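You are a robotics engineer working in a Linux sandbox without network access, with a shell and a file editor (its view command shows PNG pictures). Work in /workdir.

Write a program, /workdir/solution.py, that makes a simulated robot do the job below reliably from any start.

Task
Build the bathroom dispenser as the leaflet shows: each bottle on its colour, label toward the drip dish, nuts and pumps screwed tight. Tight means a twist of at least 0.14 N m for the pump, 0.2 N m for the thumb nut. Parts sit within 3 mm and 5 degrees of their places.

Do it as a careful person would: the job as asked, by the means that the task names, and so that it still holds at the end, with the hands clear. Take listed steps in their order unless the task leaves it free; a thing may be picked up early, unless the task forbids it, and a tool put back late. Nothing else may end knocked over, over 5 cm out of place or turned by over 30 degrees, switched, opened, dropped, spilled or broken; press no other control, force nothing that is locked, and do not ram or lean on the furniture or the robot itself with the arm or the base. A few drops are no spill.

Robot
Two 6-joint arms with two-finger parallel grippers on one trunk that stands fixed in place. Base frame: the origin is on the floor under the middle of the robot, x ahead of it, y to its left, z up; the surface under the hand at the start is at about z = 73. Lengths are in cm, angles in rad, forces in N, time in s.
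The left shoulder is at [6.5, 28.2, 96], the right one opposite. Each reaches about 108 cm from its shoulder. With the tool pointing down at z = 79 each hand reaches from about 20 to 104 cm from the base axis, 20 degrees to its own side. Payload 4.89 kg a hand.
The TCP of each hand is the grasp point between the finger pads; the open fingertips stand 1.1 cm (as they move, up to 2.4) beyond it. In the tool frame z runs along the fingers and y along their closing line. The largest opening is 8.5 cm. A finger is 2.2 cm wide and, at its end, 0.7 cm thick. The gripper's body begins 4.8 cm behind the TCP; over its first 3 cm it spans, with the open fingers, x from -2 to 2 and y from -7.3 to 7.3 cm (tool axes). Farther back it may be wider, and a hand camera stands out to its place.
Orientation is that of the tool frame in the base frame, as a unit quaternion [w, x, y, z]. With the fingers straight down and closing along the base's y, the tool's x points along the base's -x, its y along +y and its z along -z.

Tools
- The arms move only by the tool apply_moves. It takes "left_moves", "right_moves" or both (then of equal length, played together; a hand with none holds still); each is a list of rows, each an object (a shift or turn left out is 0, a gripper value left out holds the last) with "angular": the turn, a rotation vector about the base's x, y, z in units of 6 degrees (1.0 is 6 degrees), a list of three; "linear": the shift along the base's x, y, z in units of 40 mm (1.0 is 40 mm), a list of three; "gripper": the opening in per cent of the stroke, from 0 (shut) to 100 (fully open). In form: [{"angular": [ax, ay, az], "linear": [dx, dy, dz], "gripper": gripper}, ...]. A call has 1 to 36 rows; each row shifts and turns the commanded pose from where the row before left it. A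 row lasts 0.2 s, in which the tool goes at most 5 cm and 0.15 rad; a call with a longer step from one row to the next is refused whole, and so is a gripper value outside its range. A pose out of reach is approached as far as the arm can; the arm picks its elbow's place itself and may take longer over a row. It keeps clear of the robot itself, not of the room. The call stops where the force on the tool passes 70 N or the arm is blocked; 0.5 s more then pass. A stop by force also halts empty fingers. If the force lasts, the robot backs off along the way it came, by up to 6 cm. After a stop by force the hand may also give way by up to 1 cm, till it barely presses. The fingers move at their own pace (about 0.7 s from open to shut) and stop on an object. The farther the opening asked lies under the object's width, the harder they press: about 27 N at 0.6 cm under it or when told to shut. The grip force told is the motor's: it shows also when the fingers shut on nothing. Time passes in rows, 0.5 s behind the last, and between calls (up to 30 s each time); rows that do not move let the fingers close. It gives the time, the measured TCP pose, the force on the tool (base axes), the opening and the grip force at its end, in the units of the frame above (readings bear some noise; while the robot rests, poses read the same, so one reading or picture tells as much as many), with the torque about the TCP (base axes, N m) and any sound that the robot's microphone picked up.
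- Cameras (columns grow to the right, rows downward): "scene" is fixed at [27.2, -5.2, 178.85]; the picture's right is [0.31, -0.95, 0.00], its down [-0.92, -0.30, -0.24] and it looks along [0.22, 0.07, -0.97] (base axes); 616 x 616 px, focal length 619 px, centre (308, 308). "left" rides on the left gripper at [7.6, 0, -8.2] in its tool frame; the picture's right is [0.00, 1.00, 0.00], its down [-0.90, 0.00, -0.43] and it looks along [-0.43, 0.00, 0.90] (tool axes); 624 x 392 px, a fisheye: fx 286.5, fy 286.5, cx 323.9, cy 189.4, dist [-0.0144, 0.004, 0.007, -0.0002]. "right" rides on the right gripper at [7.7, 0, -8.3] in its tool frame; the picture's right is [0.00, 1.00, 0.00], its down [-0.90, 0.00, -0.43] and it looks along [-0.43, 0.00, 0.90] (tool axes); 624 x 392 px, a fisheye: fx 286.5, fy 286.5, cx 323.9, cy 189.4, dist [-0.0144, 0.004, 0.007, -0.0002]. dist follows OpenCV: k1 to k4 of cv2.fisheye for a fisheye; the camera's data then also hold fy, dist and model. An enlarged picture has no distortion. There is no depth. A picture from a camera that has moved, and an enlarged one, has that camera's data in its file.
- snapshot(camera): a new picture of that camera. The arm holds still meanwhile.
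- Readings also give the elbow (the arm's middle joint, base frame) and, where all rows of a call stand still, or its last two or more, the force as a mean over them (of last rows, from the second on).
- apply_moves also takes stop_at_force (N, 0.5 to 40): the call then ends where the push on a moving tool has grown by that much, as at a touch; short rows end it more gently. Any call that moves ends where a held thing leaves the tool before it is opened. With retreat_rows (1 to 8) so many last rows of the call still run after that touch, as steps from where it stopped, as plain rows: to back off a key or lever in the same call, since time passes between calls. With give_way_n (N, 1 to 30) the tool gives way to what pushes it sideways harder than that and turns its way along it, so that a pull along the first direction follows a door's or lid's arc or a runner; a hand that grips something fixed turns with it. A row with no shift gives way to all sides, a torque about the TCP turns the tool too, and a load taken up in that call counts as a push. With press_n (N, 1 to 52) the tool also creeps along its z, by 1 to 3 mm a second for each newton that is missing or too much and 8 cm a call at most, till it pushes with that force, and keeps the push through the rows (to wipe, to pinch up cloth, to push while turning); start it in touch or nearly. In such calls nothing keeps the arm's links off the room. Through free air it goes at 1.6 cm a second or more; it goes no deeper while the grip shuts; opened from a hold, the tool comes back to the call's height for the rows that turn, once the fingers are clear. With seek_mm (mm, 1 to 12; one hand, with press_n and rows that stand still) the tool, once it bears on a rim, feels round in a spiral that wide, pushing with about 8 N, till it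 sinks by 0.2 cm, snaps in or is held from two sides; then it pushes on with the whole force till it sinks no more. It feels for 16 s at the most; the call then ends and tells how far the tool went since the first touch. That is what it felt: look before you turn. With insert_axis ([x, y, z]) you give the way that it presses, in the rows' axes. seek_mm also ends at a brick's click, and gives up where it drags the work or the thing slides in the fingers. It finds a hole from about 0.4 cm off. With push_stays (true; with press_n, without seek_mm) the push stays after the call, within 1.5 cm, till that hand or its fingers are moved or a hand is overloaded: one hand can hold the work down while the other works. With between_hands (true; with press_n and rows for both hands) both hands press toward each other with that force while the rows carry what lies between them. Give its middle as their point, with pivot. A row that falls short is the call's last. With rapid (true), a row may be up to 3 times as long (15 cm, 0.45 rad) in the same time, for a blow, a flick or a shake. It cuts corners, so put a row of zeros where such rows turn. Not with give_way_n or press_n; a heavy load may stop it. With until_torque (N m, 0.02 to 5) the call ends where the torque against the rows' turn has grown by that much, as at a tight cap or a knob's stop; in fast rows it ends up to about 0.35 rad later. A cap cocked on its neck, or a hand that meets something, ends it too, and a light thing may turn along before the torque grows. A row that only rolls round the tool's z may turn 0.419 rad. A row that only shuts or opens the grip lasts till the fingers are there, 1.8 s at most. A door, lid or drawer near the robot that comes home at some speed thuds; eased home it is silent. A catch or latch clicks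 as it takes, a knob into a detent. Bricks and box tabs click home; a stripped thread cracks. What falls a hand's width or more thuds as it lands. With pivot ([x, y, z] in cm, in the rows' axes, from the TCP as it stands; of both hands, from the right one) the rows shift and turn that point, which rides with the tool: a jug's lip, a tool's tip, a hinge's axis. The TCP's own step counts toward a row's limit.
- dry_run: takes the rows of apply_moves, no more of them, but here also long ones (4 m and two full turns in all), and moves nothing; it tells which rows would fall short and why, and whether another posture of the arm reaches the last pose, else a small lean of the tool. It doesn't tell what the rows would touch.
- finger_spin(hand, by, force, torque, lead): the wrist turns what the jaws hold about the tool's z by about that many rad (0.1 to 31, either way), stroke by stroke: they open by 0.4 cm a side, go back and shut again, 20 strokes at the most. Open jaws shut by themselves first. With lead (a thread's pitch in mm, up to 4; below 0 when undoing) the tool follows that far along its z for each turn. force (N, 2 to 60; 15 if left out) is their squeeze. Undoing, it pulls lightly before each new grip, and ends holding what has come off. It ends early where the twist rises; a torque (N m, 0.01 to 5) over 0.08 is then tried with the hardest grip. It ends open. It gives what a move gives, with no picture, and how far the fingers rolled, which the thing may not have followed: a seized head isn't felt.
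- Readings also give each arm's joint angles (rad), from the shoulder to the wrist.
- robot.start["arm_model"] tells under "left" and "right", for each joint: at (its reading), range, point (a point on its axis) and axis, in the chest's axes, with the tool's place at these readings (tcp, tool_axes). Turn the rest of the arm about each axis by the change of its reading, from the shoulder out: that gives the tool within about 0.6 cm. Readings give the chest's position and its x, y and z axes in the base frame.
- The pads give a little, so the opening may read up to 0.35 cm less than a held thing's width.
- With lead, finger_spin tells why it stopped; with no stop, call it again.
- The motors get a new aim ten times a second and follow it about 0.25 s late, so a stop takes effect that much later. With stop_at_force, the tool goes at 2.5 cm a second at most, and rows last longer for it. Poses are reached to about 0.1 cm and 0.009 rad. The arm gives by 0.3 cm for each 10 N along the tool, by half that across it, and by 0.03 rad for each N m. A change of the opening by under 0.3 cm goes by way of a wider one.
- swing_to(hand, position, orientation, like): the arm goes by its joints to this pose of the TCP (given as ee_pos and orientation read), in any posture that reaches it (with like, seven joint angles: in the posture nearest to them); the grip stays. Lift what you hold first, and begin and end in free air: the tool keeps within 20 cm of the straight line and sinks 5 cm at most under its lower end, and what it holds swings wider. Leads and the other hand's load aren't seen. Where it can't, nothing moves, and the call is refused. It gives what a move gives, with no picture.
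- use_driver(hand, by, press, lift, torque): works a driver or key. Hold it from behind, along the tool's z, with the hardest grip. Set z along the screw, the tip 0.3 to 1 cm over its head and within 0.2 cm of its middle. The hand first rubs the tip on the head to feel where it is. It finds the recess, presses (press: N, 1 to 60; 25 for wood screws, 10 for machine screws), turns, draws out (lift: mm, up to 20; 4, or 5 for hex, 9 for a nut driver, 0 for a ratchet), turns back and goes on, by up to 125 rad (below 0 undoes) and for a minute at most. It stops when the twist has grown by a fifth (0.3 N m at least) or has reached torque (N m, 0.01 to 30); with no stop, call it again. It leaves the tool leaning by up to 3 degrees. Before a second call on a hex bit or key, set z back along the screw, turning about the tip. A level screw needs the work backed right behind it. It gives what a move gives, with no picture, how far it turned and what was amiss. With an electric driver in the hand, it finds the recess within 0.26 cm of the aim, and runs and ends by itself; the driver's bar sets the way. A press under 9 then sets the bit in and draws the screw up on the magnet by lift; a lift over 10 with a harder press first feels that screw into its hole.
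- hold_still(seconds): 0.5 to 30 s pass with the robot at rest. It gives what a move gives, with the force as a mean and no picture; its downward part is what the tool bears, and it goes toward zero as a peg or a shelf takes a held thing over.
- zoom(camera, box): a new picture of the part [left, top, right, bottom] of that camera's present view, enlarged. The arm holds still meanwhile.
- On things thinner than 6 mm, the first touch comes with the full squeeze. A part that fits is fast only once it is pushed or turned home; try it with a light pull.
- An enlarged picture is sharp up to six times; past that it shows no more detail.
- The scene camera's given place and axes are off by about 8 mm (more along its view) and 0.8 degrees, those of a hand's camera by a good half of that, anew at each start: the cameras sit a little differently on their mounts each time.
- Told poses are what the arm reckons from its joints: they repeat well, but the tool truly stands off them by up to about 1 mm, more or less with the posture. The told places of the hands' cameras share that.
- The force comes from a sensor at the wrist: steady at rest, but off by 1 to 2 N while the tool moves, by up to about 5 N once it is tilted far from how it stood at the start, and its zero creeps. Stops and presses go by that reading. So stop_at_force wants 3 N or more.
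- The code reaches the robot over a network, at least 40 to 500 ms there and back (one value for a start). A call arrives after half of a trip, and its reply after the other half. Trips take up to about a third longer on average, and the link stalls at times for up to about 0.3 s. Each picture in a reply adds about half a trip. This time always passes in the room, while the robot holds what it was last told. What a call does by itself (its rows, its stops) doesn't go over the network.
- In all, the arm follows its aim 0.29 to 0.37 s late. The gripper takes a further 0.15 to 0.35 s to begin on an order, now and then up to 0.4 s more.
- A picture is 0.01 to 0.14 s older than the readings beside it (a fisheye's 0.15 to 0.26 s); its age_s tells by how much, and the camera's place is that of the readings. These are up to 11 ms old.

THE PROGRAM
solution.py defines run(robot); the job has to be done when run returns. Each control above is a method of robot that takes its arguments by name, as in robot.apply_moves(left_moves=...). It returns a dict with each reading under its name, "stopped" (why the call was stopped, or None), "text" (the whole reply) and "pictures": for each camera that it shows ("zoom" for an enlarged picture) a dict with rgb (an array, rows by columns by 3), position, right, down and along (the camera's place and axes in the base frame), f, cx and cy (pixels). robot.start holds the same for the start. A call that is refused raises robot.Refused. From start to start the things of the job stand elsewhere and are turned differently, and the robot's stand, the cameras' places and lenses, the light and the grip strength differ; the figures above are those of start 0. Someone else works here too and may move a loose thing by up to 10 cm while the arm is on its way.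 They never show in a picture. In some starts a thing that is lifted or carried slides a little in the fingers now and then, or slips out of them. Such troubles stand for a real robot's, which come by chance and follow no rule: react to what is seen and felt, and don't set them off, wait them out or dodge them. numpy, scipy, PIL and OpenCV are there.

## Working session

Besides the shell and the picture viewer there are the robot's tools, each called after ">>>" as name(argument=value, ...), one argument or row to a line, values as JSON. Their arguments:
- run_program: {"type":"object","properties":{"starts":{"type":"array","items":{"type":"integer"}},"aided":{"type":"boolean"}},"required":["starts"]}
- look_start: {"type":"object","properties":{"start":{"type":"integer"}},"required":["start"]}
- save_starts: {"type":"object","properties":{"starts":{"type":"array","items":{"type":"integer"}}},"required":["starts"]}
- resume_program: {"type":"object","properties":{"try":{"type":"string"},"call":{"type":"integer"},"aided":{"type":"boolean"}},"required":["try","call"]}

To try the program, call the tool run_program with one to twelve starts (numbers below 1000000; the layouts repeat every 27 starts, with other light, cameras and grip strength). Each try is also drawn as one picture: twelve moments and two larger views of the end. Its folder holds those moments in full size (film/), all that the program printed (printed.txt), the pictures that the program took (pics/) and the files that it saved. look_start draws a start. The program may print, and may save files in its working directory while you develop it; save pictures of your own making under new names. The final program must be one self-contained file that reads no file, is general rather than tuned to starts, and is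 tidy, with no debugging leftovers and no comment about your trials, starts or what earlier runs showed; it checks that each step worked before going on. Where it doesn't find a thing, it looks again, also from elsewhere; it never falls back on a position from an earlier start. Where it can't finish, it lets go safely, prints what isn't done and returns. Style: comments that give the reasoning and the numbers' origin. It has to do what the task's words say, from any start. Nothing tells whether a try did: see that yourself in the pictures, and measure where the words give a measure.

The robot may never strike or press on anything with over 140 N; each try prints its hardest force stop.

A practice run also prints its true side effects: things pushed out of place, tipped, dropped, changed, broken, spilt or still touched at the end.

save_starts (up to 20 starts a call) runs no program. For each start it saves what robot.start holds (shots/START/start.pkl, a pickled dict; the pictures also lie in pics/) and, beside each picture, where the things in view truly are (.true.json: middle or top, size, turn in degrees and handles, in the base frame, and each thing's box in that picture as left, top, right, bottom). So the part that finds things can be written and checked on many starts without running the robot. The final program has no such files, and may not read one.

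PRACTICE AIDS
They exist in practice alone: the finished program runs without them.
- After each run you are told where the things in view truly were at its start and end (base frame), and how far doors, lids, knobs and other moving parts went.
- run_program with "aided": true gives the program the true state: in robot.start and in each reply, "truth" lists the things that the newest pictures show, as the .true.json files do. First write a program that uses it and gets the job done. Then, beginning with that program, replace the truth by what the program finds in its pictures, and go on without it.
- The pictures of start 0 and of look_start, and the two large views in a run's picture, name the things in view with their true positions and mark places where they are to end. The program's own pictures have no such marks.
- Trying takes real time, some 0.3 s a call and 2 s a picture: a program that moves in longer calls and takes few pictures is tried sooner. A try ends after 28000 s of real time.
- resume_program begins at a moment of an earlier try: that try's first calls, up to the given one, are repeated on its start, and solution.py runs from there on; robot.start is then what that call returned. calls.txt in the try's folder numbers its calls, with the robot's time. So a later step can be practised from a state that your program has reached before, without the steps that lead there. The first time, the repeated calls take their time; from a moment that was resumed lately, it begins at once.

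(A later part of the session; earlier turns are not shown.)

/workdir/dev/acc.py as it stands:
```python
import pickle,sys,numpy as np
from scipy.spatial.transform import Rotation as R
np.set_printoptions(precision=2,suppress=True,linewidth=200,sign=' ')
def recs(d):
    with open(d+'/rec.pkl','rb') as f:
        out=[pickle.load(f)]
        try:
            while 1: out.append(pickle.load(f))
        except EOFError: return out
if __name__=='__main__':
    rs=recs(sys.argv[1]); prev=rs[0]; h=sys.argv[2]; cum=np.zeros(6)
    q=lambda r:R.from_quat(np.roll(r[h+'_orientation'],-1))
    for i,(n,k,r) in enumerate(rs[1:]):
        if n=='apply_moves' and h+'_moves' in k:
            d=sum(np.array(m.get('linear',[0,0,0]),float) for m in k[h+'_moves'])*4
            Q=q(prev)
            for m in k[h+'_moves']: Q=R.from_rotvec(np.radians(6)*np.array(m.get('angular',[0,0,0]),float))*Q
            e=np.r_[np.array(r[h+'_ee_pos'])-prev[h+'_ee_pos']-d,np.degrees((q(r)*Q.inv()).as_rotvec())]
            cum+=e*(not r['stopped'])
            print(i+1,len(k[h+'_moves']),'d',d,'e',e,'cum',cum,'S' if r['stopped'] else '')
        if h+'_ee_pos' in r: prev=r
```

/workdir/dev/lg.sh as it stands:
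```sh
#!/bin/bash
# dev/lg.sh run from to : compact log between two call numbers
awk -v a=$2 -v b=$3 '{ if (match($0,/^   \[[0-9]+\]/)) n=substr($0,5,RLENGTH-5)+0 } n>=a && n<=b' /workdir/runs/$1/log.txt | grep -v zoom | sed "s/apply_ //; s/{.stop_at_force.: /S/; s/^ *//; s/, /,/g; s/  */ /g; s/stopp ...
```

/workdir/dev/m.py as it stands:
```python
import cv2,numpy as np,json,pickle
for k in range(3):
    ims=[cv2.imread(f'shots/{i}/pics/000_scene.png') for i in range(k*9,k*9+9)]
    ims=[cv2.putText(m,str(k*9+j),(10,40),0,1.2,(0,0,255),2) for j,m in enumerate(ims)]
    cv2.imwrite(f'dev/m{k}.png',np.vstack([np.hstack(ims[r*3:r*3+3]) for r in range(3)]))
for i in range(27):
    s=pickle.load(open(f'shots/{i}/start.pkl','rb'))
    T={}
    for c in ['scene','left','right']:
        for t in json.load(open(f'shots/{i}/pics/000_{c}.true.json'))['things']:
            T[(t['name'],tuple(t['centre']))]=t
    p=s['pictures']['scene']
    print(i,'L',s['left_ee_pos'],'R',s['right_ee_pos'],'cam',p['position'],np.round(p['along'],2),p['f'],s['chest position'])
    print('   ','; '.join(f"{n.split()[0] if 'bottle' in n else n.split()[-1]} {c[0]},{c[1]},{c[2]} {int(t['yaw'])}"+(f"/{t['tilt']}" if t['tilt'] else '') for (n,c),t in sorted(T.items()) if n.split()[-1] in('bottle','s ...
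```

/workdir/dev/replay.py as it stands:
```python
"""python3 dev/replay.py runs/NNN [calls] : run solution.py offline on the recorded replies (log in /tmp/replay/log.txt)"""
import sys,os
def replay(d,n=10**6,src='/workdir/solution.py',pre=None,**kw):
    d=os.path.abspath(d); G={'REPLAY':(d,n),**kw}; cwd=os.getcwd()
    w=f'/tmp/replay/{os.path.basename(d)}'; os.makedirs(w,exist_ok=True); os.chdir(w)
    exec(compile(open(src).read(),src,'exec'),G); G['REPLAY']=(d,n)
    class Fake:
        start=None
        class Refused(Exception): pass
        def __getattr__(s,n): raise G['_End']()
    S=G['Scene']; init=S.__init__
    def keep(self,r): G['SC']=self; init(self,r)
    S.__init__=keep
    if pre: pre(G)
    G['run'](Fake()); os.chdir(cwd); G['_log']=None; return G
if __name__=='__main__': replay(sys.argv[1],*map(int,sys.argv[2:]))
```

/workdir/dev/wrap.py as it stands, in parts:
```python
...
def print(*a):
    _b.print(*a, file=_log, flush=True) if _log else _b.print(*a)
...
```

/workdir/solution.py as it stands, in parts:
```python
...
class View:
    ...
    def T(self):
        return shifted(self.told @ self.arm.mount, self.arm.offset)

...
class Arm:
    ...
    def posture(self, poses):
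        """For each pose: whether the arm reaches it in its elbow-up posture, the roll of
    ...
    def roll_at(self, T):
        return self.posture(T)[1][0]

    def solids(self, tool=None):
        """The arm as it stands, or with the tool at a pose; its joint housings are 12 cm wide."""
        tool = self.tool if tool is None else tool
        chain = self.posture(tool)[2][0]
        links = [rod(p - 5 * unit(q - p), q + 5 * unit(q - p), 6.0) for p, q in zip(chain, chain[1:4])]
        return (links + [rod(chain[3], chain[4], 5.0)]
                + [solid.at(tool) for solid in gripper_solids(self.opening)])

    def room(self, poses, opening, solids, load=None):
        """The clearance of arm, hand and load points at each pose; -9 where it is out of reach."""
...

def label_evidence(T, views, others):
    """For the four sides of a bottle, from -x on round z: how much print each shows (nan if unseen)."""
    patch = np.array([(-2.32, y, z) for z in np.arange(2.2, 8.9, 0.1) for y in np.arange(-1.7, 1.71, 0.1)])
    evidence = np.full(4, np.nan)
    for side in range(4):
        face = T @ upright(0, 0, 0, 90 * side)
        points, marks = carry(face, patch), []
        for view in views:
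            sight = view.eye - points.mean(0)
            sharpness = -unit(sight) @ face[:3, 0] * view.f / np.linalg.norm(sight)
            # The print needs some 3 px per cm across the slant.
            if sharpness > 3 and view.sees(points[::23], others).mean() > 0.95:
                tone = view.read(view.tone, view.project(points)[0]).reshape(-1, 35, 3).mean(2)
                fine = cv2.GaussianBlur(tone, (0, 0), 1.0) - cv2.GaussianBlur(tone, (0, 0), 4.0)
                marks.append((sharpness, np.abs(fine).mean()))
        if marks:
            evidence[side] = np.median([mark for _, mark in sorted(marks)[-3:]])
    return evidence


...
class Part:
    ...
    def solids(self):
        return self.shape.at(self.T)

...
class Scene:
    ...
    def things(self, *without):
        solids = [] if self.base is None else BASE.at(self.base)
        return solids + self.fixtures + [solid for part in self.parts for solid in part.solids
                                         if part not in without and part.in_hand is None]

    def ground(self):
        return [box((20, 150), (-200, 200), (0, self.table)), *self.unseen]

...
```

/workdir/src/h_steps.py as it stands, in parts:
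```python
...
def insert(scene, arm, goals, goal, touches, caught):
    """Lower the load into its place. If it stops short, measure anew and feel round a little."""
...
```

```bash
cd /workdir && cat > dev/pumpyaw.py <<'EOF'
import sys; sys.path.insert(0,'dev')
from acc import *
for d in sys.argv[1:]:
    rs=recs(d); print(d); last={}
    for i,(n,k,r) in enumerate(rs[1:]):
        for t in r.get('truth',[]):
            if t['name'].startswith('pump') and t['centre'][2]>83.5 and abs(t['tilt'])<5 and t['centre'][2]<86:
                key=round(t['centre'][1]/3)
                v=(t['yaw'],t['centre'][2])
                if v not in last.values(): print('  ',i+1,t['centre'],t['yaw'])
                last[(key,v)]=v
EOF
python3 dev/pumpyaw.py runs/022_start{0,1,5,8}
```

```text
runs/022_start0
   352 [58.4, 11.2, 84.7] -15.0
   362 [58.3, 11.2, 84.8] -15.0
   364 [57.8, 12.3, 84.6] -115.0
   372 [57.7, 11.8, 84.3] -79.0
   373 [57.7, 11.8, 84.3] -80.0
   379 [57.7, 11.8, 84.4] -80.0
   380 [58.3, 12.7, 84.3] -165.0
   381 [58.4, 12.8, 84.3] -168.0
   382 [58.5, 12.8, 84.3] -171.0
   383 [58.5, 12.8, 84.3] -174.0
   384 [58.5, 12.8, 84.3] -177.0
   385 [58.6, 12.8, 84.3] -180.0
   386 [58.6, 12.8, 84.3] 177.0
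   387 [58.7, 12.8, 84.3] 174.0
   388 [58.7, 12.8, 84.3] 171.0
   389 [58.7, 12.8, 84.3] 168.0
   390 [58.8, 12.8, 84.3] 165.0
   391 [58.8, 12.8, 84.3] 162.0
   392 [58.8, 12.7, 84.3] 160.0
   393 [58.9, 12.7, 84.3] 156.0
   394 [58.9, 12.8, 84.2] 156.0
   414 [58.4, 6.9, 84.7] -165.0
   424 [58.3, 6.8, 84.8] -165.0
   426 [59.3, 6.5, 84.6] 126.0
   434 [58.9, 6.8, 84.4] 160.0
   442 [59.3, 5.3, 84.3] 45.0
   443 [59.2, 5.3, 84.3] 42.0
   444 [59.1, 5.2, 84.3] 39.0
   445 [59.1, 5.2, 84.3] 36.0
   446 [59.1, 5.1, 84.3] 33.0
   447 [59.0, 5.1, 84.3] 30.0
   448 [59.0, 5.1, 84.3] 27.0
   449 [59.0, 5.1, 84.3] 24.0
   450 [58.9, 5.1, 84.3] 21.0
   451 [58.9, 5.1, 84.3] 18.0
   452 [58.8, 5.1, 84.3] 15.0
   453 [58.8, 5.0, 84.3] 12.0
   454 [58.8, 5.0, 84.3] 9.0
   455 [58.7, 5.0, 84.3] 6.0
   456 [58.7, 5.1, 84.2] 7.0
runs/022_start1
   306 [64.2, 6.4, 84.7] 44.0
   316 [64.1, 6.4, 84.8] 44.0
   318 [64.2, 7.5, 84.5] 129.0
   326 [62.7, 7.3, 84.3] -106.0
   327 [62.7, 7.3, 84.3] -109.0
   328 [62.8, 7.4, 84.3] -112.0
   329 [62.8, 7.4, 84.3] -115.0
   330 [62.8, 7.5, 84.3] -118.0
   331 [62.8, 7.5, 84.3] -121.0
   332 [62.8, 7.5, 84.3] -124.0
   333 [62.9, 7.6, 84.3] -127.0
   334 [62.9, 7.6, 84.3] -130.0
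   335 [62.9, 7.6, 84.3] -133.0
   336 [63.0, 7.7, 84.3] -136.0
   337 [63.0, 7.7, 84.2] -139.0
   338 [63.0, 7.7, 84.2] -142.0
   339 [63.1, 7.7, 84.2] -145.0
   340 [63.1, 7.8, 84.2] -148.0
   341 [63.2, 7.8, 84.2] -151.0
   342 [63.2, 7.8, 84.2] -153.0
   382 [62.8, 0.6, 84.7] -60.0
   392 [62.9, 0.6, 84.8] -60.0
   394 [64.3, 1.6, 84.6] 129.0
   402 [62.8, 0.7, 84.4] -71.0
   410 [64.1, 1.8, 84.3] 150.0
   411 [64.2, 1.8, 84.3] 147.0
   412 [64.2, 1.8, 84.3] 144.0
   413 [64.3, 1.8, 84.3] 141.0
   414 [64.3, 1.7, 84.3] 138.0
   415 [64.4, 1.7, 84.3] 135.0
   416 [64.4, 1.7, 84.3] 132.0
   417 [64.4, 1.6, 84.3] 129.0
   418 [64.4, 1.6, 84.3] 126.0
   419 [64.5, 1.5, 84.3] 123.0
   420 [64.5, 1.5, 84.3] 120.0
   421 [64.5, 1.5, 84.3] 117.0
   422 [64.5, 1.4, 84.3] 114.0
   423 [64.5, 1.4, 84.3] 111.0
   424 [64.5, 1.3, 84.3] 108.0
   425 [64.6, 1.3, 84.3] 105.0
   426 [64.6, 1.2, 84.3] 102.0
   427 [64.6, 1.2, 84.3] 99.0
   428 [64.6, 1.1, 84.3] 97.0
   429 [64.6, 1.1, 84.3] 94.0
   430 [64.6, 1.0, 84.3] 91.0
   431 [64.4, 1.0, 84.2] 91.0
runs/022_start5
   275 [62.8, 1.8, 84.7] -75.0
   285 [62.8, 1.7, 84.8] -75.0
   287 [64.3, 2.4, 84.6] 125.0
   288 [64.3, 2.5, 84.6] 126.0
   295 [63.8, 2.8, 84.3] 162.0
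   303 [64.2, 2.6, 84.3] 135.0
   304 [64.2, 2.6, 84.3] 132.0
   305 [64.2, 2.6, 84.3] 129.0
   306 [64.3, 2.5, 84.3] 126.0
   307 [64.3, 2.5, 84.3] 123.0
   308 [64.3, 2.5, 84.3] 120.0
   309 [64.3, 2.4, 84.3] 117.0
   310 [64.4, 2.4, 84.3] 114.0
   311 [64.4, 2.3, 84.2] 111.0
   312 [64.4, 2.3, 84.2] 108.0
   313 [64.4, 2.2, 84.2] 105.0
   314 [64.4, 2.2, 84.2] 102.0
   315 [64.4, 2.2, 84.2] 99.0
   316 [64.4, 2.1, 84.2] 96.0
   350 [64.4, -4.2, 84.7] 75.0
   362 [64.3, -3.6, 84.4] 125.0
   370 [62.7, -4.3, 84.3] -75.0
   378 [62.7, -4.2, 84.3] -77.0
   379 [62.7, -4.1, 84.3] -80.0
   380 [62.7, -4.1, 84.3] -83.0
   381 [62.7, -4.0, 84.3] -86.0
   382 [62.7, -4.0, 84.2] -89.0
   383 [62.7, -4.0, 84.2] -92.0
   384 [62.7, -3.9, 84.2] -95.0
   385 [62.7, -3.9, 84.2] -98.0
   386 [62.7, -3.8, 84.2] -101.0
   427 [63.6, -9.1, 84.7] 180.0
   437 [63.6, -9.1, 84.8] 180.0
   439 [64.4, -9.4, 84.7] 125.0
   447 [62.6, -10.3, 84.5] -80.0
   455 [64.0, -10.8, 84.3] 30.0
   456 [64.0, -10.9, 84.3] 27.0
   457 [63.9, -10.9, 84.3] 24.0
   458 [63.9, -10.9, 84.3] 21.0
   459 [63.8, -10.9, 84.3] 18.0
   460 [63.8, -10.9, 84.3] 15.0
   461 [63.7, -10.9, 84.3] 12.0
   462 [63.7, -10.9, 84.3] 9.0
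   463 [63.7, -10.9, 84.3] 6.0
   464 [63.6, -10.9, 84.3] 3.0
   465 [63.6, -10.9, 84.3] 0.0
   466 [63.5, -10.9, 84.3] -3.0
   467 [63.5, -10.9, 84.3] -6.0
   468 [63.4, -10.9, 84.3] -9.0
   469 [63.4, -10.9, 84.2] -9.0
runs/022_start8
   344 [72.8, 16.8, 84.7] -71.0
```

```bash
cd /workdir && dev/lg.sh 022_start0 457 600 150 | head -30; echo; dev/lg.sh 022_start1 344 372 150;  echo; dev/lg.sh 022_start1 432 470 150 | head -40
```

```text
[457] 1234s r n7 p[58.57,5.83,95.91] F[-0.3,-0.2,-0.1] Tz-0.07 op4.6/0.1 
The pump holds 0.24 N m after 548 degrees.
STATE pump 457
[458] 1243s r n9 p[62.15,-16.89,99.58] F[-0.6,-0.3,0.6] Tz-0.05 op8.48/0.1 
[460] 1246s r n9 p[72.08,-30.78,92.53] F[0.6,0.6,-0.4] Tz0.04 op8.48/0.1 
[462] 1250s r n13 p[73.7,-37.45,88.06] F[1.2,1.0,-0.9] Tz0.15 op8.48/0.0 
fit PUMP v3 s0.75 [ 70.09 -23.19 74.74] yaw -166.1 tilt 90.5 d [-0. 0. 0.] 0.1
Not done,since there is no way to take hold of the pump: the pumps.
[464] 1272s r n15 p[47.44,-24.33,110.3] F[0.0,-1.0,0.1] Tz-0.02 op8.48/0.1 

[344] 993s r n7 p[63.57,7.06,96.02] F[-0.7,-0.3,-1.4] Tz0.0 op4.59/0.0 
The pump holds 0.24 N m after 557 degrees.
STATE pump 344
[345] 1000s r n8 p[80.59,-0.13,99.91] F[-0.6,-0.5,-0.9] Tz0.01 op8.49/0.1 
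[347] 1003s r n9 p[83.37,-16.97,93.01] F[-0.4,0.7,-0.6] Tz0.05 op8.49/0.0 
[349] 1006s r n9 p[70.78,-14.09,91.2] F[-0.6,1.5,-1.0] Tz-0.11 op8.49/0.0 
fit PUMP v3 s0.77 [ 80.43 -10.43 75.02] yaw 10.4 tilt 100.0 d [0. 0. 0.] 2.0
[351] 1020s r n32 p[77.64,-11.39,82.94] F[-1.0,-0.1,-1.0] Tz0.0 op4.99/0.0 
fit PUMP v1 s0.73 [ 80.42 -10.46 74.98] yaw 10.3 tilt 101.1 d [-0.01 -0.03 -0.04] 1.3
[353] 1022s r n3 p[78.87,-11.54,79.69] F[-0.9,0.3,-0.8] Tz-0.01 op4.99/0.0 
[354] 1025s r n8 S7.0} p[80.12,-11.46,76.4] F[-1.0,0.6,-0.4] Tz-0.01 op4.99/0.0 
[355] 1026s r n1 p[80.12,-11.47,76.4] F[-0.9,0.6,-0.7] Tz-0.02 op3.29/22.8 
[356] 1028s r n4 S25} p[80.19,-11.42,77.93] F[-0.7,0.4,-1.3] Tz-0.03 op3.29/22.4 
[357] 1029s r n2 p[80.13,-11.48,80.41] F[-0.6,0.7,-1.1] Tz-0.05 op3.29/22.2 
[358] 1036s r n28 p[44.16,-20.44,78.27] F[-0.5,-0.3,-0.9] Tz0.02 op3.29/22.6 
fit None v1 s0.88 [ 0.01 -0.09 -0.07] yaw -0.0 tilt 0.0 d [ 0.01 -0.09 -0.07] 0.0
fit None v2 s0.61 [ 44.13 -20.49 78.3 ] yaw -176.7 tilt 165.5 d [-0.01 -0.07 0.03] 1.0
fit None v2 s0.56 [ 44.32 -20.42 77.99] yaw -176.2 tilt 163.8 d [ 0.19 -0. -0.29] 2.9
fit None v2 s0.61 [ 44.13 -20.49 78.3 ] yaw -176.7 tilt 165.5 d [-0.01 -0.07 0.03] 1.0
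fit None v2 s0.30 [ 47.54 -20.31 78.16] yaw -177.0 tilt 164.9 d [-0.15 -0.08 0.35] 1.6
fit None v2 s0.38 [ 46.22 -20.34 78.04] yaw -177.0 tilt 164.8 d [ 0.01 -0.03 0.04] 1.8
fit None v2 s0.63 [ 44.32 -20.46 78.35] yaw -176.9 tilt 166.0 d [-0.41 -0.08 0.15] 1.5
fit None v2 s0.61 [ 44.12 -20.48 78.31] yaw -176.8 tilt 165.5 d [ 0.89 -0.02 -0.09] 1.0
fit None v2 s0.40 [ 41.13 -20.5 78.24] yaw -176.8 tilt 164.2 d [-0.62 0.04 -0.35] 2.7
fit None v2 s0.42 [ 40.55 -20.57 78.37] yaw -176.4 tilt 163.4 d [ 0.28 0.06 -0.41] 4.0
fit None v2 s0.48 [ 39.06 -20.74 79.25] yaw -176.8 tilt 164.0 d [ 0.28 -0.04 0.26] 2.5
fit None v2 s0.43 [ 37.06 -20.74 79.02] yaw -177.1 tilt 166.4 d [-0.24 0.04 -0.16] 1.1
fit None v2 s0.45 [ 36.54 -20.79 79.17] yaw -176.2 tilt 163.9 d [ 0.73 0.08 -0.2 ] 3.0
[361] 1039s r n3 p[44.11,-20.36,78.26] F[-0.5,0.2,-0.9] Tz0.02 op3.29/23.1 
[362] 1041s r n7 S7.0} p[44.13,-20.53,76.4] F[0.4,0.0,0.6] Tz0.01 op3.29/22.6 STOP7
[363] 1042s r n1 p[44.07,-20.42,76.4] F[-0.2,-0.3,-1.0] Tz0.02 op4.19/0.0 
[364] 1044s r n7 p[44.88,-21.88,83.19] F[-0.4,0.0,-0.7] Tz0.02 op4.19/0.0 
[365] 1046s r n6 p[44.8,-23.07,94.13] F[-0.1,-0.4,-1.2] Tz0.01 op8.53/0.0 
[367] 1050s r n9 p[56.86,-20.09,89.88] F[-0.2,-2.2,-0.3] Tz-0.21 op8.53/0.0 
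[369] 1053s r n10 p[47.63,-10.41,91.29] F[-0.6,-2.4,-0.3] Tz-0.12 op8.53/0.0 
fit PUMP v3 s0.80 [ 44.72 -20.47 74.92] yaw -89.4 tilt 99.7 d [ 0. -0. 0.] 0.9
[371] 1058s r n14 p[37.66,-19.99,80.63] F[-1.2,1.0,-0.9] Tz-0.1 op4.99/0.1 
fit PUMP v1 s0.89 [ 44.66 -20.45 74.89] yaw -89.7 tilt 99.1 d [-0.06 0.03 -0.03] 0.8
fit PUMP v1 s0.69 [ 71.97 -45.31 77.42] yaw -175.1 tilt 150.6 d [ 0.61 -0.28 -0. ] 1.3

[432] 1166s r n7 p[63.67,1.11,96.08] F[-0.6,-0.7,-0.9] Tz0.01 op4.68/0.0 
The pump holds 0.23 N m after 570 degrees.
STATE pump 432
[433] 1170s r n12 p[65.46,-36.55,101.97] F[-0.4,-1.2,-1.0] Tz0.0 op8.49/0.0 
[435] 1173s r n10 p[68.41,-52.37,94.8] F[-0.5,0.5,-0.8] Tz0.04 op8.49/0.0 
[437] 1177s r n12 p[77.75,-42.7,95.33] F[-0.5,-2.1,-0.5] Tz-0.07 op8.49/0.1 
fit PUMP v3 s0.52 [ 71.58 -44.94 77.3 ] yaw -175.1 tilt 149.8 d [-0.01 0.02 -0.01] 2.0
[439] 1187s r n23 p[71.44,-47.73,84.67] F[-0.1,0.6,-0.7] Tz0.04 op5.08/0.1 
fit PUMP v1 s0.56 [ 71.37 -44.96 77.32] yaw -177.1 tilt 149.7 d [-0.21 -0.02 0.02] 2.4
[441] 1188s r n3 p[71.19,-46.71,81.19] F[-0.3,0.1,-1.0] Tz0.02 op5.08/0.0 
[442] 1191s r n8 S7.0} p[71.45,-45.85,77.84] F[-0.1,0.7,-0.9] Tz0.05 op5.08/0.1 
[443] 1193s r n1 p[71.45,-45.84,77.84] F[0.0,1.1,-1.1] Tz0.04 op3.29/22.5 
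[444] 1194s r n4 S25} p[71.47,-45.85,79.34] F[-0.1,0.4,-1.4] Tz0.0 op3.29/22.7 
[445] 1196s r n1 p[71.45,-45.82,79.85] F[-0.5,0.8,-1.3] Tz-0.01 op3.29/22.6 
[446] 1201s r n21 p[45.5,-47.0,77.77] F[-0.5,-2.5,-0.6] Tz-0.12 op3.29/23.0 
fit None v2 s0.44 [ 45.55 -46.97 77.79] yaw 31.1 tilt 141.6 d [0.08 0.01 0.02] 0.6
fit None v2 s0.52 [ 45.58 -47.04 77.93] yaw 30.9 tilt 143.2 d [ 0.11 -0.06 0.16] 1.2
fit None v2 s0.57 [ 45.81 -46.81 78.07] yaw 30.9 tilt 142.5 d [0.34 0.16 0.29] 0.6
fit None v2 s0.15 [ 40.16 -50.07 82.97] yaw 30.8 tilt 139.7 d [-0.47 -0.25 0.82] 2.4
fit None v2 s0.19 [ 41.14 -49.46 81.87] yaw 31.2 tilt 142.8 d [-0.52 -0.24 0.64] 1.1
fit None v2 s0.19 [ 42.52 -48.63 80.49] yaw 30.1 tilt 145.9 d [-0.16 -0.01 0.19] 3.9
fit None v2 s0.17 [ 43.89 -47.85 78.82] yaw 30.3 tilt 146.4 d [ 0.19 0.18 -0.56] 4.3
fit None v2 s0.43 [ 44.83 -47.41 77.83] yaw 30.6 tilt 143.3 d [ 0.11 0.02 -0.63] 1.3
fit None v2 s0.58 [ 45.78 -46.84 78.05] yaw 31.0 tilt 142.6 d [ 0.04 -0.01 0.51] 0.7
fit None v2 s0.28 [ 46.91 -46.17 76.79] yaw 30.8 tilt 136.9 d [0.16 0.06 0.17] 5.2
[449] 1204s r n3 p[45.19,-47.07,77.46] F[-0.1,-2.1,-0.8] Tz-0.12 op3.29/22.9 
[450] 1205s r n7 S7.0} p[45.24,-47.09,75.79] F[-0.5,-1.9,0.8] Tz-0.07 op3.29/22.3 STOP6
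[451] 1207s r n1 p[45.24,-47.09,75.8] F[-0.7,-2.0,-0.5] Tz-0.09 op4.19/0.0 
[452] 1209s r n7 p[49.0,-44.79,81.21] F[-0.5,-2.2,-0.6] Tz-0.13 op4.19/0.1 
[453] 1211s r n6 p[52.6,-38.77,90.89] F[-0.6,-1.3,-0.7] Tz0.0 op8.53/0.1 
[455] 1214s r n9 p[46.44,-49.13,94.37] F[-0.2,0.9,-1.0] Tz0.0 op8.53/0.0 
[457] 1218s r n17 p[36.4,-48.83,94.35] F[-0.1,1.8,-1.4] Tz-0.16 op8.53/0.0 
! Trying again,since the right arm did not arrive (None).
[458] 1220s r n6 p[36.3,-48.87,94.27] F[-0.7,1.4,-1.1] Tz-0.13 op8.53/0.2 
! Trying again,since the right arm did not arrive (None).
[459] 1222s r n5 p[36.3,-48.86,94.27] F[-0.5,1.3,-1.2] Tz-0.12 op8.53/0.0 
! Trying again,since the right arm did not arrive (None).
[460] 1224s r n5 p[36.3,-48.86,94.27] F[-0.5,1.5,-1.2] Tz-0.13 op8.53/0.0 
! Trying again,since the right arm did not arrive (None).
[461] 1227s r n5 p[36.3,-48.86,94.27] F[-0.6,1.6,-1.3] Tz-0.14 op8.53/0.1 
```

View /workdir/runs/022_start0/film.png

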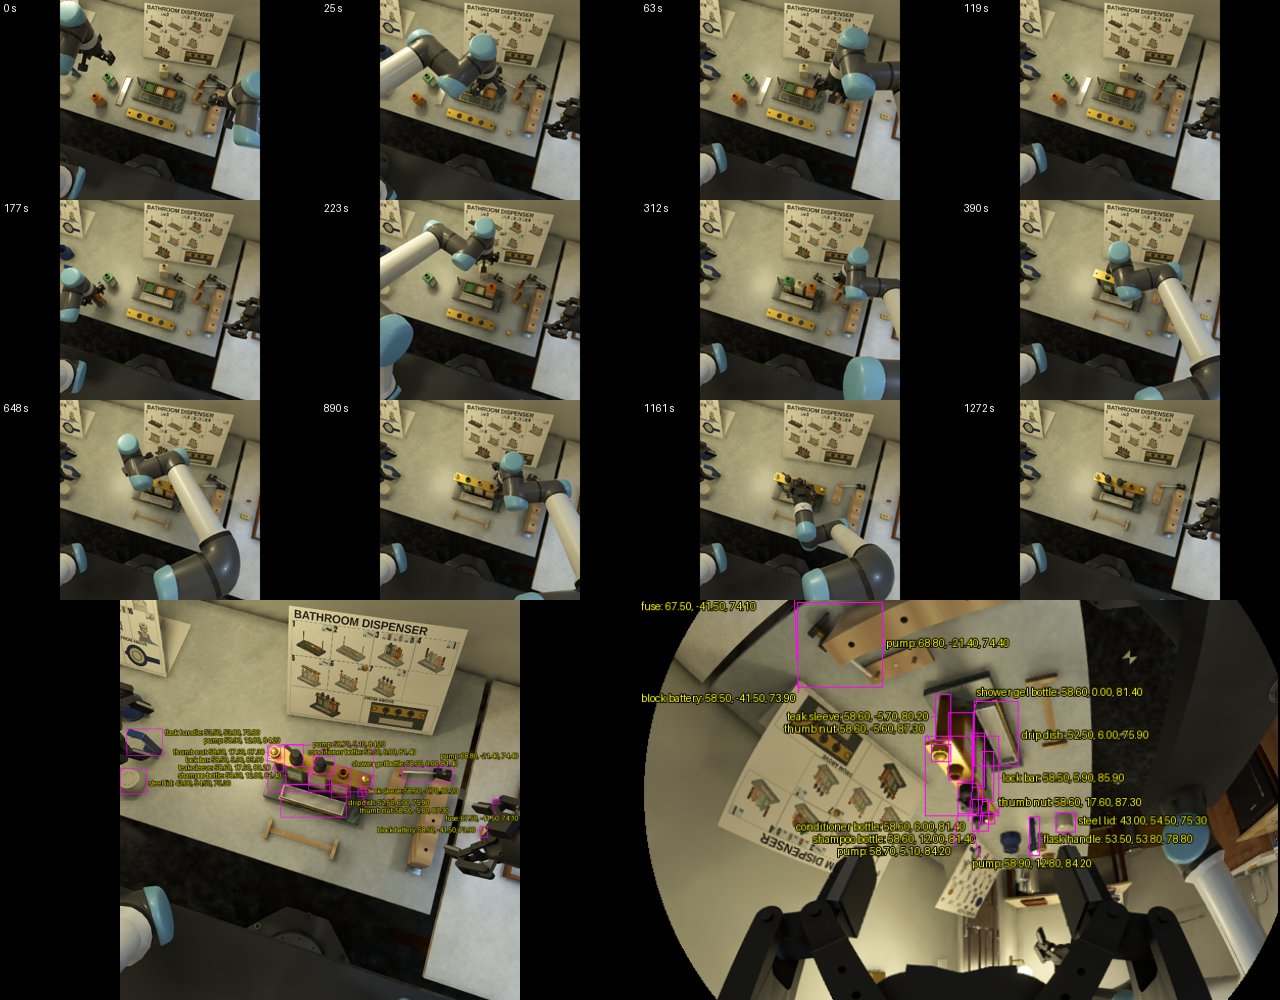

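```bash
cd /workdir && cat dev/showfit.py; cat > /tmp/v.py <<'EOF'
import sys; sys.path.insert(0,'dev')
from acc import *
import cv2
rs=recs(sys.argv[1]); ims=[cv2.imdecode(rs[int(i)][2]['pictures']['zoom']['rgb'],1)[...,::-1] for i in sys.argv[2:]]
ims=[cv2.resize(i,(416,416),interpolation=cv2.INTER_AREA) for i in ims]
cv2.imwrite('dev/v.png',np.hstack(ims))
EOF
cp /tmp/v.py dev/zs.py; python3 dev/zs.py runs/022_start0 459 461 463
```

```text
"""python3 dev/showfit.py runs/NNN call [scale] : replay up to `call` and draw the last fit made (dev/v.png)"""
import sys; sys.path.insert(0,'/workdir/dev')
from replay import replay; import dv, os
d=os.path.abspath(sys.argv[1]); n=int(sys.argv[2]); sc=float(sys.argv[3]) if len(sys.argv)>3 else 1; back=int(sys.argv[4]) if len(sys.argv)>4 else 1
fits=[]
def pre(G):
    f=G['fit']
    def g(shape,T,views,spread,search=None,others=(),*a,**k):
        F,s=f(shape,T,views,spread,search,others,*a,**k)
        if G['REC'].n>=n-3: fits.append([dv.draw(G,v,[(shape,F)],sc,others) for v in views[:4]])
        return F,s
    G['fit']=g
G=replay(d,n,src=d+'/solution.py' if os.environ.get('OLD') else '/workdir/solution.py',pre=pre)
ims=[m for f in fits[-back:] for m in f]
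dv.tile(ims,min(len(ims),2 if len(ims)<5 else 3))
```

View /workdir/dev/v.png

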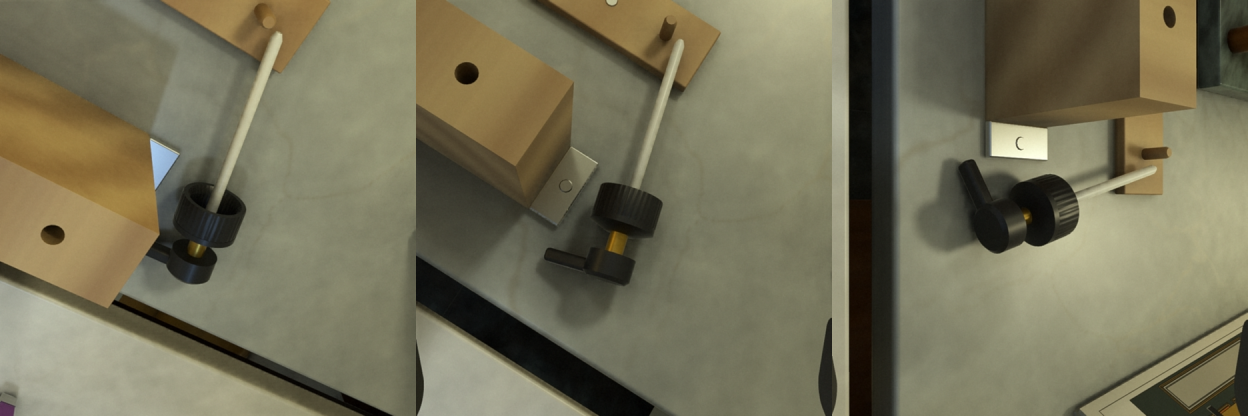

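```bash
cd /workdir && for s in 0 1 5 8; do head -2 runs/022_start$s/printed.txt | cut -c1-100; grep -c zoom runs/022_start$s/calls.txt; wc -l < runs/022_start$s/calls.txt; done; nproc; free -g | head -2; df -h /workdir | tail -1; du -sh runs; dev/lg.sh 022_start8 326 360 150 | tail -22
```

```text
real 1848 cpu 115
! Trying again, since the right arm did not arrive (stopped in row 14 (right hand): the he
109
464
real 1750 cpu 128
! Trying again, since the right arm did not arrive (None).
114
467
real 1728 cpu 85
! Trying again, since the bar has left the fingers.
108
471
real 1383 cpu 79
! Trying again, since the right arm has no clear way.
104
349
2
               total        used        free      shared  buff/cache   available
Mem:               3           0           3           0           0           3
/dev/vda        252G  2.8G   79G   4% /
1.2G	runs
[336] 952s r n8 S7.0} p[68.29,-16.31,84.68] F[0.5,-0.7,0.9] Tz0.0 op5.04/0.0 
[337] 954s r n1 p[68.29,-16.3,84.68] F[0.9,-0.7,1.0] Tz-0.03 op3.27/44.7 
[338] 956s r n4 S25} p[68.26,-16.36,86.15] F[0.5,-0.8,-0.1] Tz-0.04 op3.27/44.6 
[339] 958s r n7 p[68.26,-16.33,95.71] F[0.4,-0.8,0.3] Tz-0.04 op3.27/45.8 
[340] 963s r n24 p[73.36,16.68,101.21] F[-0.6,0.6,-0.6] Tz0.01 op3.27/44.5 
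fit None v1 s0.55 [0. 0.21 0.07] yaw -0.0 tilt 0.0 d [0. 0.21 0.07] 0.0
fit None v1 s0.73 [ 0.02 -0. -0.03] yaw -0.0 tilt 0.0 d [ 0.02 -0. -0.03] 0.0
fit None v2 s0.53 [ 73.24 16.67 101.27] yaw -140.9 tilt 165.0 d [-0.11 -0.11 0.03] 1.4
fit None v2 s0.73 [ 73.29 16.51 101.31] yaw -142.0 tilt 167.0 d [-0.07 -0.27 0.06] 1.8
[343] 966s r n3 p[73.44,16.86,101.22] F[0.1,0.0,-1.1] Tz0.04 op3.27/44.4 
[344] 974s r n36 S7.0} p[73.5,16.88,89.18] F[-0.4,-0.1,0.0] Tz0.02 op3.27/44.7 STOP36
[345] 976s r n1 p[73.49,16.93,89.18] F[-0.1,0.4,-0.9] Tz0.0 op4.17/0.1 
[346] 978s r n7 p[71.99,15.65,95.89] F[-0.3,0.1,-1.1] Tz0.0 op4.17/0.0 
fit None v1 s0.71 [0.03 0.18 0.14] yaw -0.0 tilt 0.0 d [0.03 0.18 0.14] 0.0
fit None v1 s0.73 [ 0.05 0.01 -0.03] yaw -0.0 tilt 0.0 d [ 0.05 0.01 -0.03] 0.0
fit PUMP v2 s0.75 [73.72 16.94 86.74] yaw -165.6 tilt 0.2 d [ 0.03 -0.05 -0.13] 0.3
The pump sits 0.6 mm and 0.2 degrees off its place.
! Trying again,since the right arm has no clear way.
! Trying again,since the right arm has no clear way.
! Trying again,since the right arm has no clear way.
Not done,since the right arm has no clear way: the pumps.
[349] 982s r n13 p[62.63,-19.43,110.44] F[-0.4,1.0,-1.5] Tz-0.01 op8.52/0.0 
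```

```bash
cd /workdir && cat > /tmp/t8.py <<'EOF'
import sys; sys.path.insert(0,'dev')
from replay import replay
import numpy as np
def pre(G):
    A=G['Arm']; tr=A.travel
    def travel(self,goal,opening=None):
        try: return tr(self,goal,opening)
        except G['Trouble'] as e:
            sc=self.scene
            print('goal',goal[:3,3],'roll',self.roll_at(goal),self.roll_at(self.tool),self.posture(goal)[0])
            for n,s in (('ground',sc.ground()),('things',sc.things()),('other',self.other.solids())): print(n,self.room([self.tool,goal],opening or self.opening,s))
            raise G['_End']()
    A.travel=travel
    le=G['label_evidence']
    def f(T,v,o):
        r=le(T,v,o); print('label',G['REC'].n,T[:3,3],round(G['yaw_of'](T)),r.round(3).tolist()); return r
    G['label_evidence']=f
    t=G['Arm'].travel
    def travel2(self,goal,opening=None):
        if G['REC'].n<348: return tr(self,goal,opening)
        return travel(self,goal,opening)
    A.travel=travel2
G=replay('runs/022_start8',348,src='runs/022_start8/solution.py' if 0 else '/workdir/runs/022_start8/solution.py',pre=pre)
EOF
time python3 /tmp/t8.py; python3 dev/m.py 8 2>/dev/null | head -30
```

```text
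label 98 [62.07 30.11 72.98] 71 [nan, nan, nan, nan]
label 100 [62.05 30.14 72.98] 71 [0.019, 0.003, nan, nan]
label 116 [69.1  38.62 73.02] 69 [nan, nan, nan, nan]
label 118 [69.13 38.56 73.02] 71 [nan, nan, nan, 0.004]
label 120 [69.14 38.6  73.02] 71 [0.003, nan, nan, 0.004]
label 122 [69.08 38.6  73.02] 71 [0.003, 0.016, 0.002, 0.004]
label 144 [83.75 25.08 72.96] 71 [nan, nan, nan, nan]
label 146 [83.75 25.16 72.96] 71 [nan, nan, nan, 0.003]
label 148 [83.72 25.17 72.96] 71 [nan, nan, nan, 0.003]
label 150 [83.75 25.16 72.96] 70 [nan, nan, 0.002, 0.003]
goal [73.72 16.94 96.46] roll -7.146731797347291 -7.1467317973574636 [False]
ground [ 3. -9.]
things [ 2.59 -9.  ]
other [ 3. -9.]
real 62 cpu 77
! Trying again, since the right arm did not arrive (stopped in row 10 (right hand): the he
! Trying again, since the nut has left the fingers.
0 L [55.02, 30.53, 104.28] R [51.18, -22.88, 103.21] cam [ 27.2   -5.2  178.85] [ 0.22  0.07 -0.97] 619.2 [-0.01, 0.01, 96.0]
    conditioner 68.4,6.9,79.4 16; base 56.0,6.0,80.2 -90; dish 53.1,25.1,73.9 178; bar 42.0,6.0,74.6 -90; pump 67.9,-5.8,75.1 -148/100; pump 68.8,-21.5,74.4 16/90; pump 72.5,-23.2,75.1 113/100; shampoo 54.9,32.6,79.4 -21; shower 43.1,34.4,79.4 -117; sleeve 60.0,-14.5,79.0 90; sleeve 66.9,-14.5,79.0 90; nut 41.3,-15.5,74.0 -67; nut 57.6,-19.7,74.0 17
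1 L [54.47, 13.14, 105.16] R [65.77, -39.58, 100.95] cam [ 15.96  59.64 136.69] [ 0.49 -0.67 -0.56] 547.3 [-0.02, 0.0, 96.01]
    conditioner 60.1,23.4,79.4 3; base 61.0,1.0,80.2 -90; dish 76.6,5.4,73.9 -94; bar 47.0,1.0,74.6 -90; pump 70.2,-44.1,79.2 92/150; pump 79.4,-27.3,74.4 -169/90; pump 80.5,-7.9,75.2 -158/92; shampoo 76.1,28.7,79.4 21; shower 48.9,21.2,79.4 -37; sleeve 65.0,-19.5,79.0 90; sleeve 72.0,-19.5,79.0 90; nut 39.2,10.4,74.0 63; nut 44.0,-32.4,74.0 -75
2 L [54.7, 12.26, 109.96] R [60.37, -28.89, 107.49] cam [ 25.11 -24.79 186.02] [ 0.24  0.15 -0.96] 529.3 [-0.01, 0.01, 96.01]
    conditioner 43.5,22.1,79.4 -82; base 56.0,-4.0,80.2 -90; dish 68.1,16.7,73.9 104; bar 42.6,-4.2,74.6 -90; pump 54.6,-23.9,74.7 -61/90; pump 69.6,-13.3,74.3 22/90; pump 85.4,-41.5,75.1 -147/100; shampoo 52.7,25.6,79.4 115; shower 43.0,14.4,79.4 -124; sleeve 60.0,-24.5,79.0 90; sleeve 67.0,-24.5,79.0 91; nut 35.9,-14.7,74.0 -157; nut 39.6,-33.0,74.0 163
3 L [56.55, 22.1, 102.48] R [59.28, -30.09, 100.58] cam [  8.84 -61.98 135.93] [ 0.51  0.67 -0.55] 582.6 [-0.01, -0.03, 95.98]
    conditioner 52.2,28.0,79.4 59; base 61.0,6.0,80.2 -90; dish 81.7,33.1,73.9 123; bar 47.0,6.0,74.6 -90; pump 45.2,-21.0,74.4 -28/90; pump 45.2,-15.6,75.1 -160/100; pump 60.4,-15.5,75.1 -57/100; shampoo 75.3,19.6,79.4 -142; shower 49.8,42.3,79.4 7; sleeve 65.0,-14.5,79.0 90; sleeve 72.0,-14.5,79.0 90; nut 50.4,-15.9,74.0 -93; nut 82.5,-27.0,74.0 -40
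4 L [72.39, 31.03, 99.59] R [63.75, -32.38, 100.1] cam [  2.17  68.82 148.39] [ 0.46 -0.6  -0.66] 667.1 [-0.02, 0.0, 96.0]
    conditioner 41.6,18.4,79.4 98; dish 73.7,34.5,73.9 -162; bar 42.6,1.1,74.6 -91; pump 39.1,-26.3,75.1 -84/100; pump 70.4,-6.2,75.1 -130/100; pump 80.7,-31.6,75.1 -33/100; shampoo 55.0,25.2,79.4 -149; shower 53.0,37.2,79.4 -96; sleeve 60.0,-19.5,79.0 90; sleeve 67.0,-19.5,79.0 90; nut 50.7,-24.2,74.0 -80; nut 66.5,13.8,74.0 -14
5 L [53.93, 15.26, 97.66] R [65.14, -31.69, 103.66] cam [ 27.34   4.34 183.76] [ 0.27 -0.03 -0.96] 629.7 [-0.02, 0.0, 96.01]
    conditioner 74.7,-8.6,79.4 -108; base 61.0,-4.0,80.2 -90; dish 72.9,10.7,73.9 -83; bar 47.0,-4.0,74.6 -90; pump 44.1,-22.9,75.6 -10/100; pump 50.5,-36.5,80.2 -111; pump 80.6,-37.6,76.3 -50/127; shampoo 76.3,32.3,79.4 -154; shower 60.3,25.1,79.4 -19; sleeve 65.0,-24.5,79.0 90; sleeve 72.0,-24.5,79.0 90; nut 56.1,-24.9,74.0 -108; nut 83.2,-27.1,74.0 -65
6 L [57.99, 18.89, 107.09] R [49.69, -33.28, 107.43] cam [-12.8  119.31 183.02] [ 0.41 -0.7  -0.58] 846.2 [-0.01, 0.01, 95.99]
    conditioner 74.4,20.7,79.4 -72; base 66.0,-9.0,80.2 -90; dish 71.6,11.7,73.9 -161; bar 52.0,-9.0,74.6 -90; pump 53.8,-27.9,75.1 44/100; pump 80.5,-14.1,75.1 -106/100; pump 83.2,-40.0,75.1 151/100; shampoo 70.9,30.3,79.4 -172; shower 56.7,14.7,79.4 23; sleeve 70.0,-29.5,79.0 90; sleeve 77.0,-29.5,79.0 90; nut 47.3,-31.1,74.0 5; nut 64.9,-32.1,74.0 33
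7 L [62.85, 45.22, 106.39] R [52.49, -19.78, 97.89] cam [ 25.63 -54.94 187.77] [ 0.3   0.55 -0.78] 846.2 [0.0, 0.01, 96.01]
    conditioner 64.9,48.5,79.4 -30; dish 79.9,29.5,73.9 -108; bar 52.1,11.3,74.6 -91; pump 62.3,-8.9,74.1 43/86; pump 74.9,-22.5,80.2 -36/1; pump 77.6,-3.8,74.4 -76/90; shampoo 64.2,35.0,79.4 5; shower 52.0,31.6,79.4 141; sleeve 70.0,-9.5,79.0 90; sleeve 77.0,-9.5,79.0 90; nut 46.3,7.2,74.0 52; nut 57.4,-11.9,74.0 130
8 L [52.18, 30.08, 104.68] R [66.96, -30.31, 107.0] cam [ 42.1  -17.37 175.4 ] [ 0.27  0.21 -0.94] 667.8 [-0.0, 0.02, 95.99]
    conditioner 69.0,38.6,79.4 71; base 71.0,11.0,80.2 -90; dish 90.9,43.4,73.9 -138; bar 57.0,11.0,74.6 -90; pump 68.6,-16.0,80.2 156/4; pump 78.1,-23.9,74.4 -88/90; pump 84.5,5.0,75.1 74/100; shampoo 83.6,25.2,79.4 -19; shower 62.0,30.1,79.4 -19; sleeve 75.0,-9.5,79.0 90; sleeve 82.0,-9.5,79.0 90; nut 90.6,-17.3,74.0 87; nut 96.9,-15.1,74.0 53
9 L [66.08, 21.05, 98.97] R [52.02, -29.81, 98.11] cam [ 26.44  78.21 149.34] [ 0.21 -0.69 -0.7 ] 678.3 [0.01, -0.01, 96.03]
    conditioner 40.1,31.7,79.4 -135; base 56.0,1.0,80.2 -90; dish 64.8,24.8,73.9 -41; bar 42.0,1.0,74.6 -90; pump 38.1,-29.4,75.1 -145/100; pump 38.3,-17.4,75.1 139/100; pump 75.0,-27.5,75.1 6/100; shampoo 48.0,24.6,79.4 7; shower 53.9,40.7,79.4 74; sleeve 60.0,-19.5,79.0 90; sleeve 67.0,-19.5,79.0 90; nut 39.2,18.2,74.0 39; nut 52.7,-20.9,74.0 0
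10 L [61.97, 12.8, 104.71] R [58.52, -31.57, 102.78] cam [  3.89  85.11 166.9 ] [ 0.43 -0.67 -0.61] 834.9 [-0.01, -0.01, 96.0]
    conditioner 49.8,15.3,79.4 -87; base 61.0,-4.0,80.2 -90; dish 78.6,30.1,73.9 -175; bar 47.0,-4.0,74.6 -90; pump 71.9,-14.9,73.8 -27/82; pump 72.7,-6.1,75.1 32/100; pump 73.0,-35.2,74.6 18/94; shampoo 72.8,7.8,79.4 132; shower 57.2,19.2,79.4 22; sleeve 65.0,-24.5,79.0 90; sleeve 72.0,-24.5,79.0 90; nut 48.4,-25.9,74.0 179; nut 72.7,-29.4,74.0 145
11 L [53.02, 18.06, 105.52] R [55.29, -37.0, 103.06] cam [ 29.23 104.77 169.12] [ 0.25 -0.74 -0.62] 846.2 [-0.01, 0.01, 95.99]
    conditioner 58.0,34.2,79.4 60; base 71.0,1.0,80.2 -90; dish 79.3,38.8,73.9 -36; bar 57.0,1.0,74.6 -90; pump 54.3,-16.7,75.2 -47/101; pump 57.1,-29.6,74.5 6/90; pump 86.6,-30.2,75.1 103/100; shampoo 82.2,12.6,79.4 77; shower 68.6,24.1,79.4 -105; sleeve 75.0,-19.5,79.0 90; sleeve 82.0,-19.5,79.0 90; nut 61.8,20.4,74.0 -149; nut 86.7,-25.4,74.0 73
12 L [66.74, 23.14, 100.96] R [65.88, -37.14, 99.03] cam [ 29.63 -26.48 174.87] [ 0.22  0.26 -0.94] 681.4 [-0.02, -0.01, 96.0]
    conditioner 45.5,13.4,79.4 -106; dish 69.5,36.2,73.9 148; bar 42.0,-4.0,74.6 -90; pump 36.5,-26.4,75.1 -156/100; pump 49.8,-23.2,74.4 122/90; pump 70.0,-15.7,75.1 -118/100; shampoo 55.8,21.7,79.4 153; shower 44.6,29.4,79.4 -29; sleeve 60.0,-24.5,79.0 90; sleeve 67.0,-24.5,79.0 90; nut 49.4,-23.0,74.0 -35; nut 69.2,-6.2,74.0 -106
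13 L [63.69, 14.74, 98.16] R [55.26, -37.63, 102.93] cam [ 30.53 -92.94 185.43] [ 0.2   0.6  -0.78] 846.2 [0.01, -0.0, 96.01]
    conditioner 45.0,14.0,79.4 -171; base 61.0,-9.0,80.2 -90; dish 76.7,-5.5,73.9 83; bar 47.0,-9.0,74.6 -90; pump 42.0,-37.4,75.1 80/100; pump 55.8,-28.1,75.1 96/100; pump 74.6,-13.4,75.1 37/100; shampoo 64.4,22.3,79.4 -40; shower 45.3,25.6,79.4 32; sleeve 65.0,-29.5,79.0 90; sleeve 72.0,-29.5,79.0 90; nut 40.6,-22.7,74.0 -134; nut 80.1,-42.4,74.0 7
14 L [55.06, 10.41, 102.26] R [56.54, -40.93, 106.5] cam [ 27.26  64.54 147.56] [ 0.28 -0.64 -0.72] 582.7 [-0.01, 0.01, 96.03]
    conditioner 55.6,15.5,79.4 -24; base 61.0,-4.0,80.2 -90; dish 86.4,26.0,73.9 115; bar 47.0,-4.0,74.6 -90; pump 44.8,-37.6,75.4 87/105; pump 50.1,-22.3,75.1 -43/100; pump 72.7,-6.0,74.6 134/94; shampoo 52.1,22.9,79.4 -88; shower 55.2,29.8,79.4 -77; sleeve 65.0,-24.5,79.0 90; sleeve 72.0,-24.5,79.0 90; nut 43.2,15.3,74.0 88; nut 74.9,-16.7,74.0 83
real	1m2.266s
user	1m15.546s
sys	0m1.343s
```

```bash
cd /workdir && python3 dev/zs.py runs/022_start8 100 122 146 && cp dev/v.png dev/v2.png && python3 dev/zs.py runs/022_start8 148 150 164 && python3 -c "
import cv2,numpy as np
cv2.imwrite('dev/v.png',np.vstack([cv2.imread('dev/v2.png'),cv2.imread('dev/v.png')]))"
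```

```text
Traceback (most recent call last):
  File "/workdir/dev/zs.py", line 4, in <module>
    rs=recs(sys.argv[1]); ims=[cv2.imdecode(rs[int(i)][2]['pictures']['zoom']['rgb'],1)[...,::-1] for i in sys.argv[2:]]
                                            ~~~~~~~~~~~~~~~~~~~~~~~~~^^^^^^^^
KeyError: 'zoom'
```

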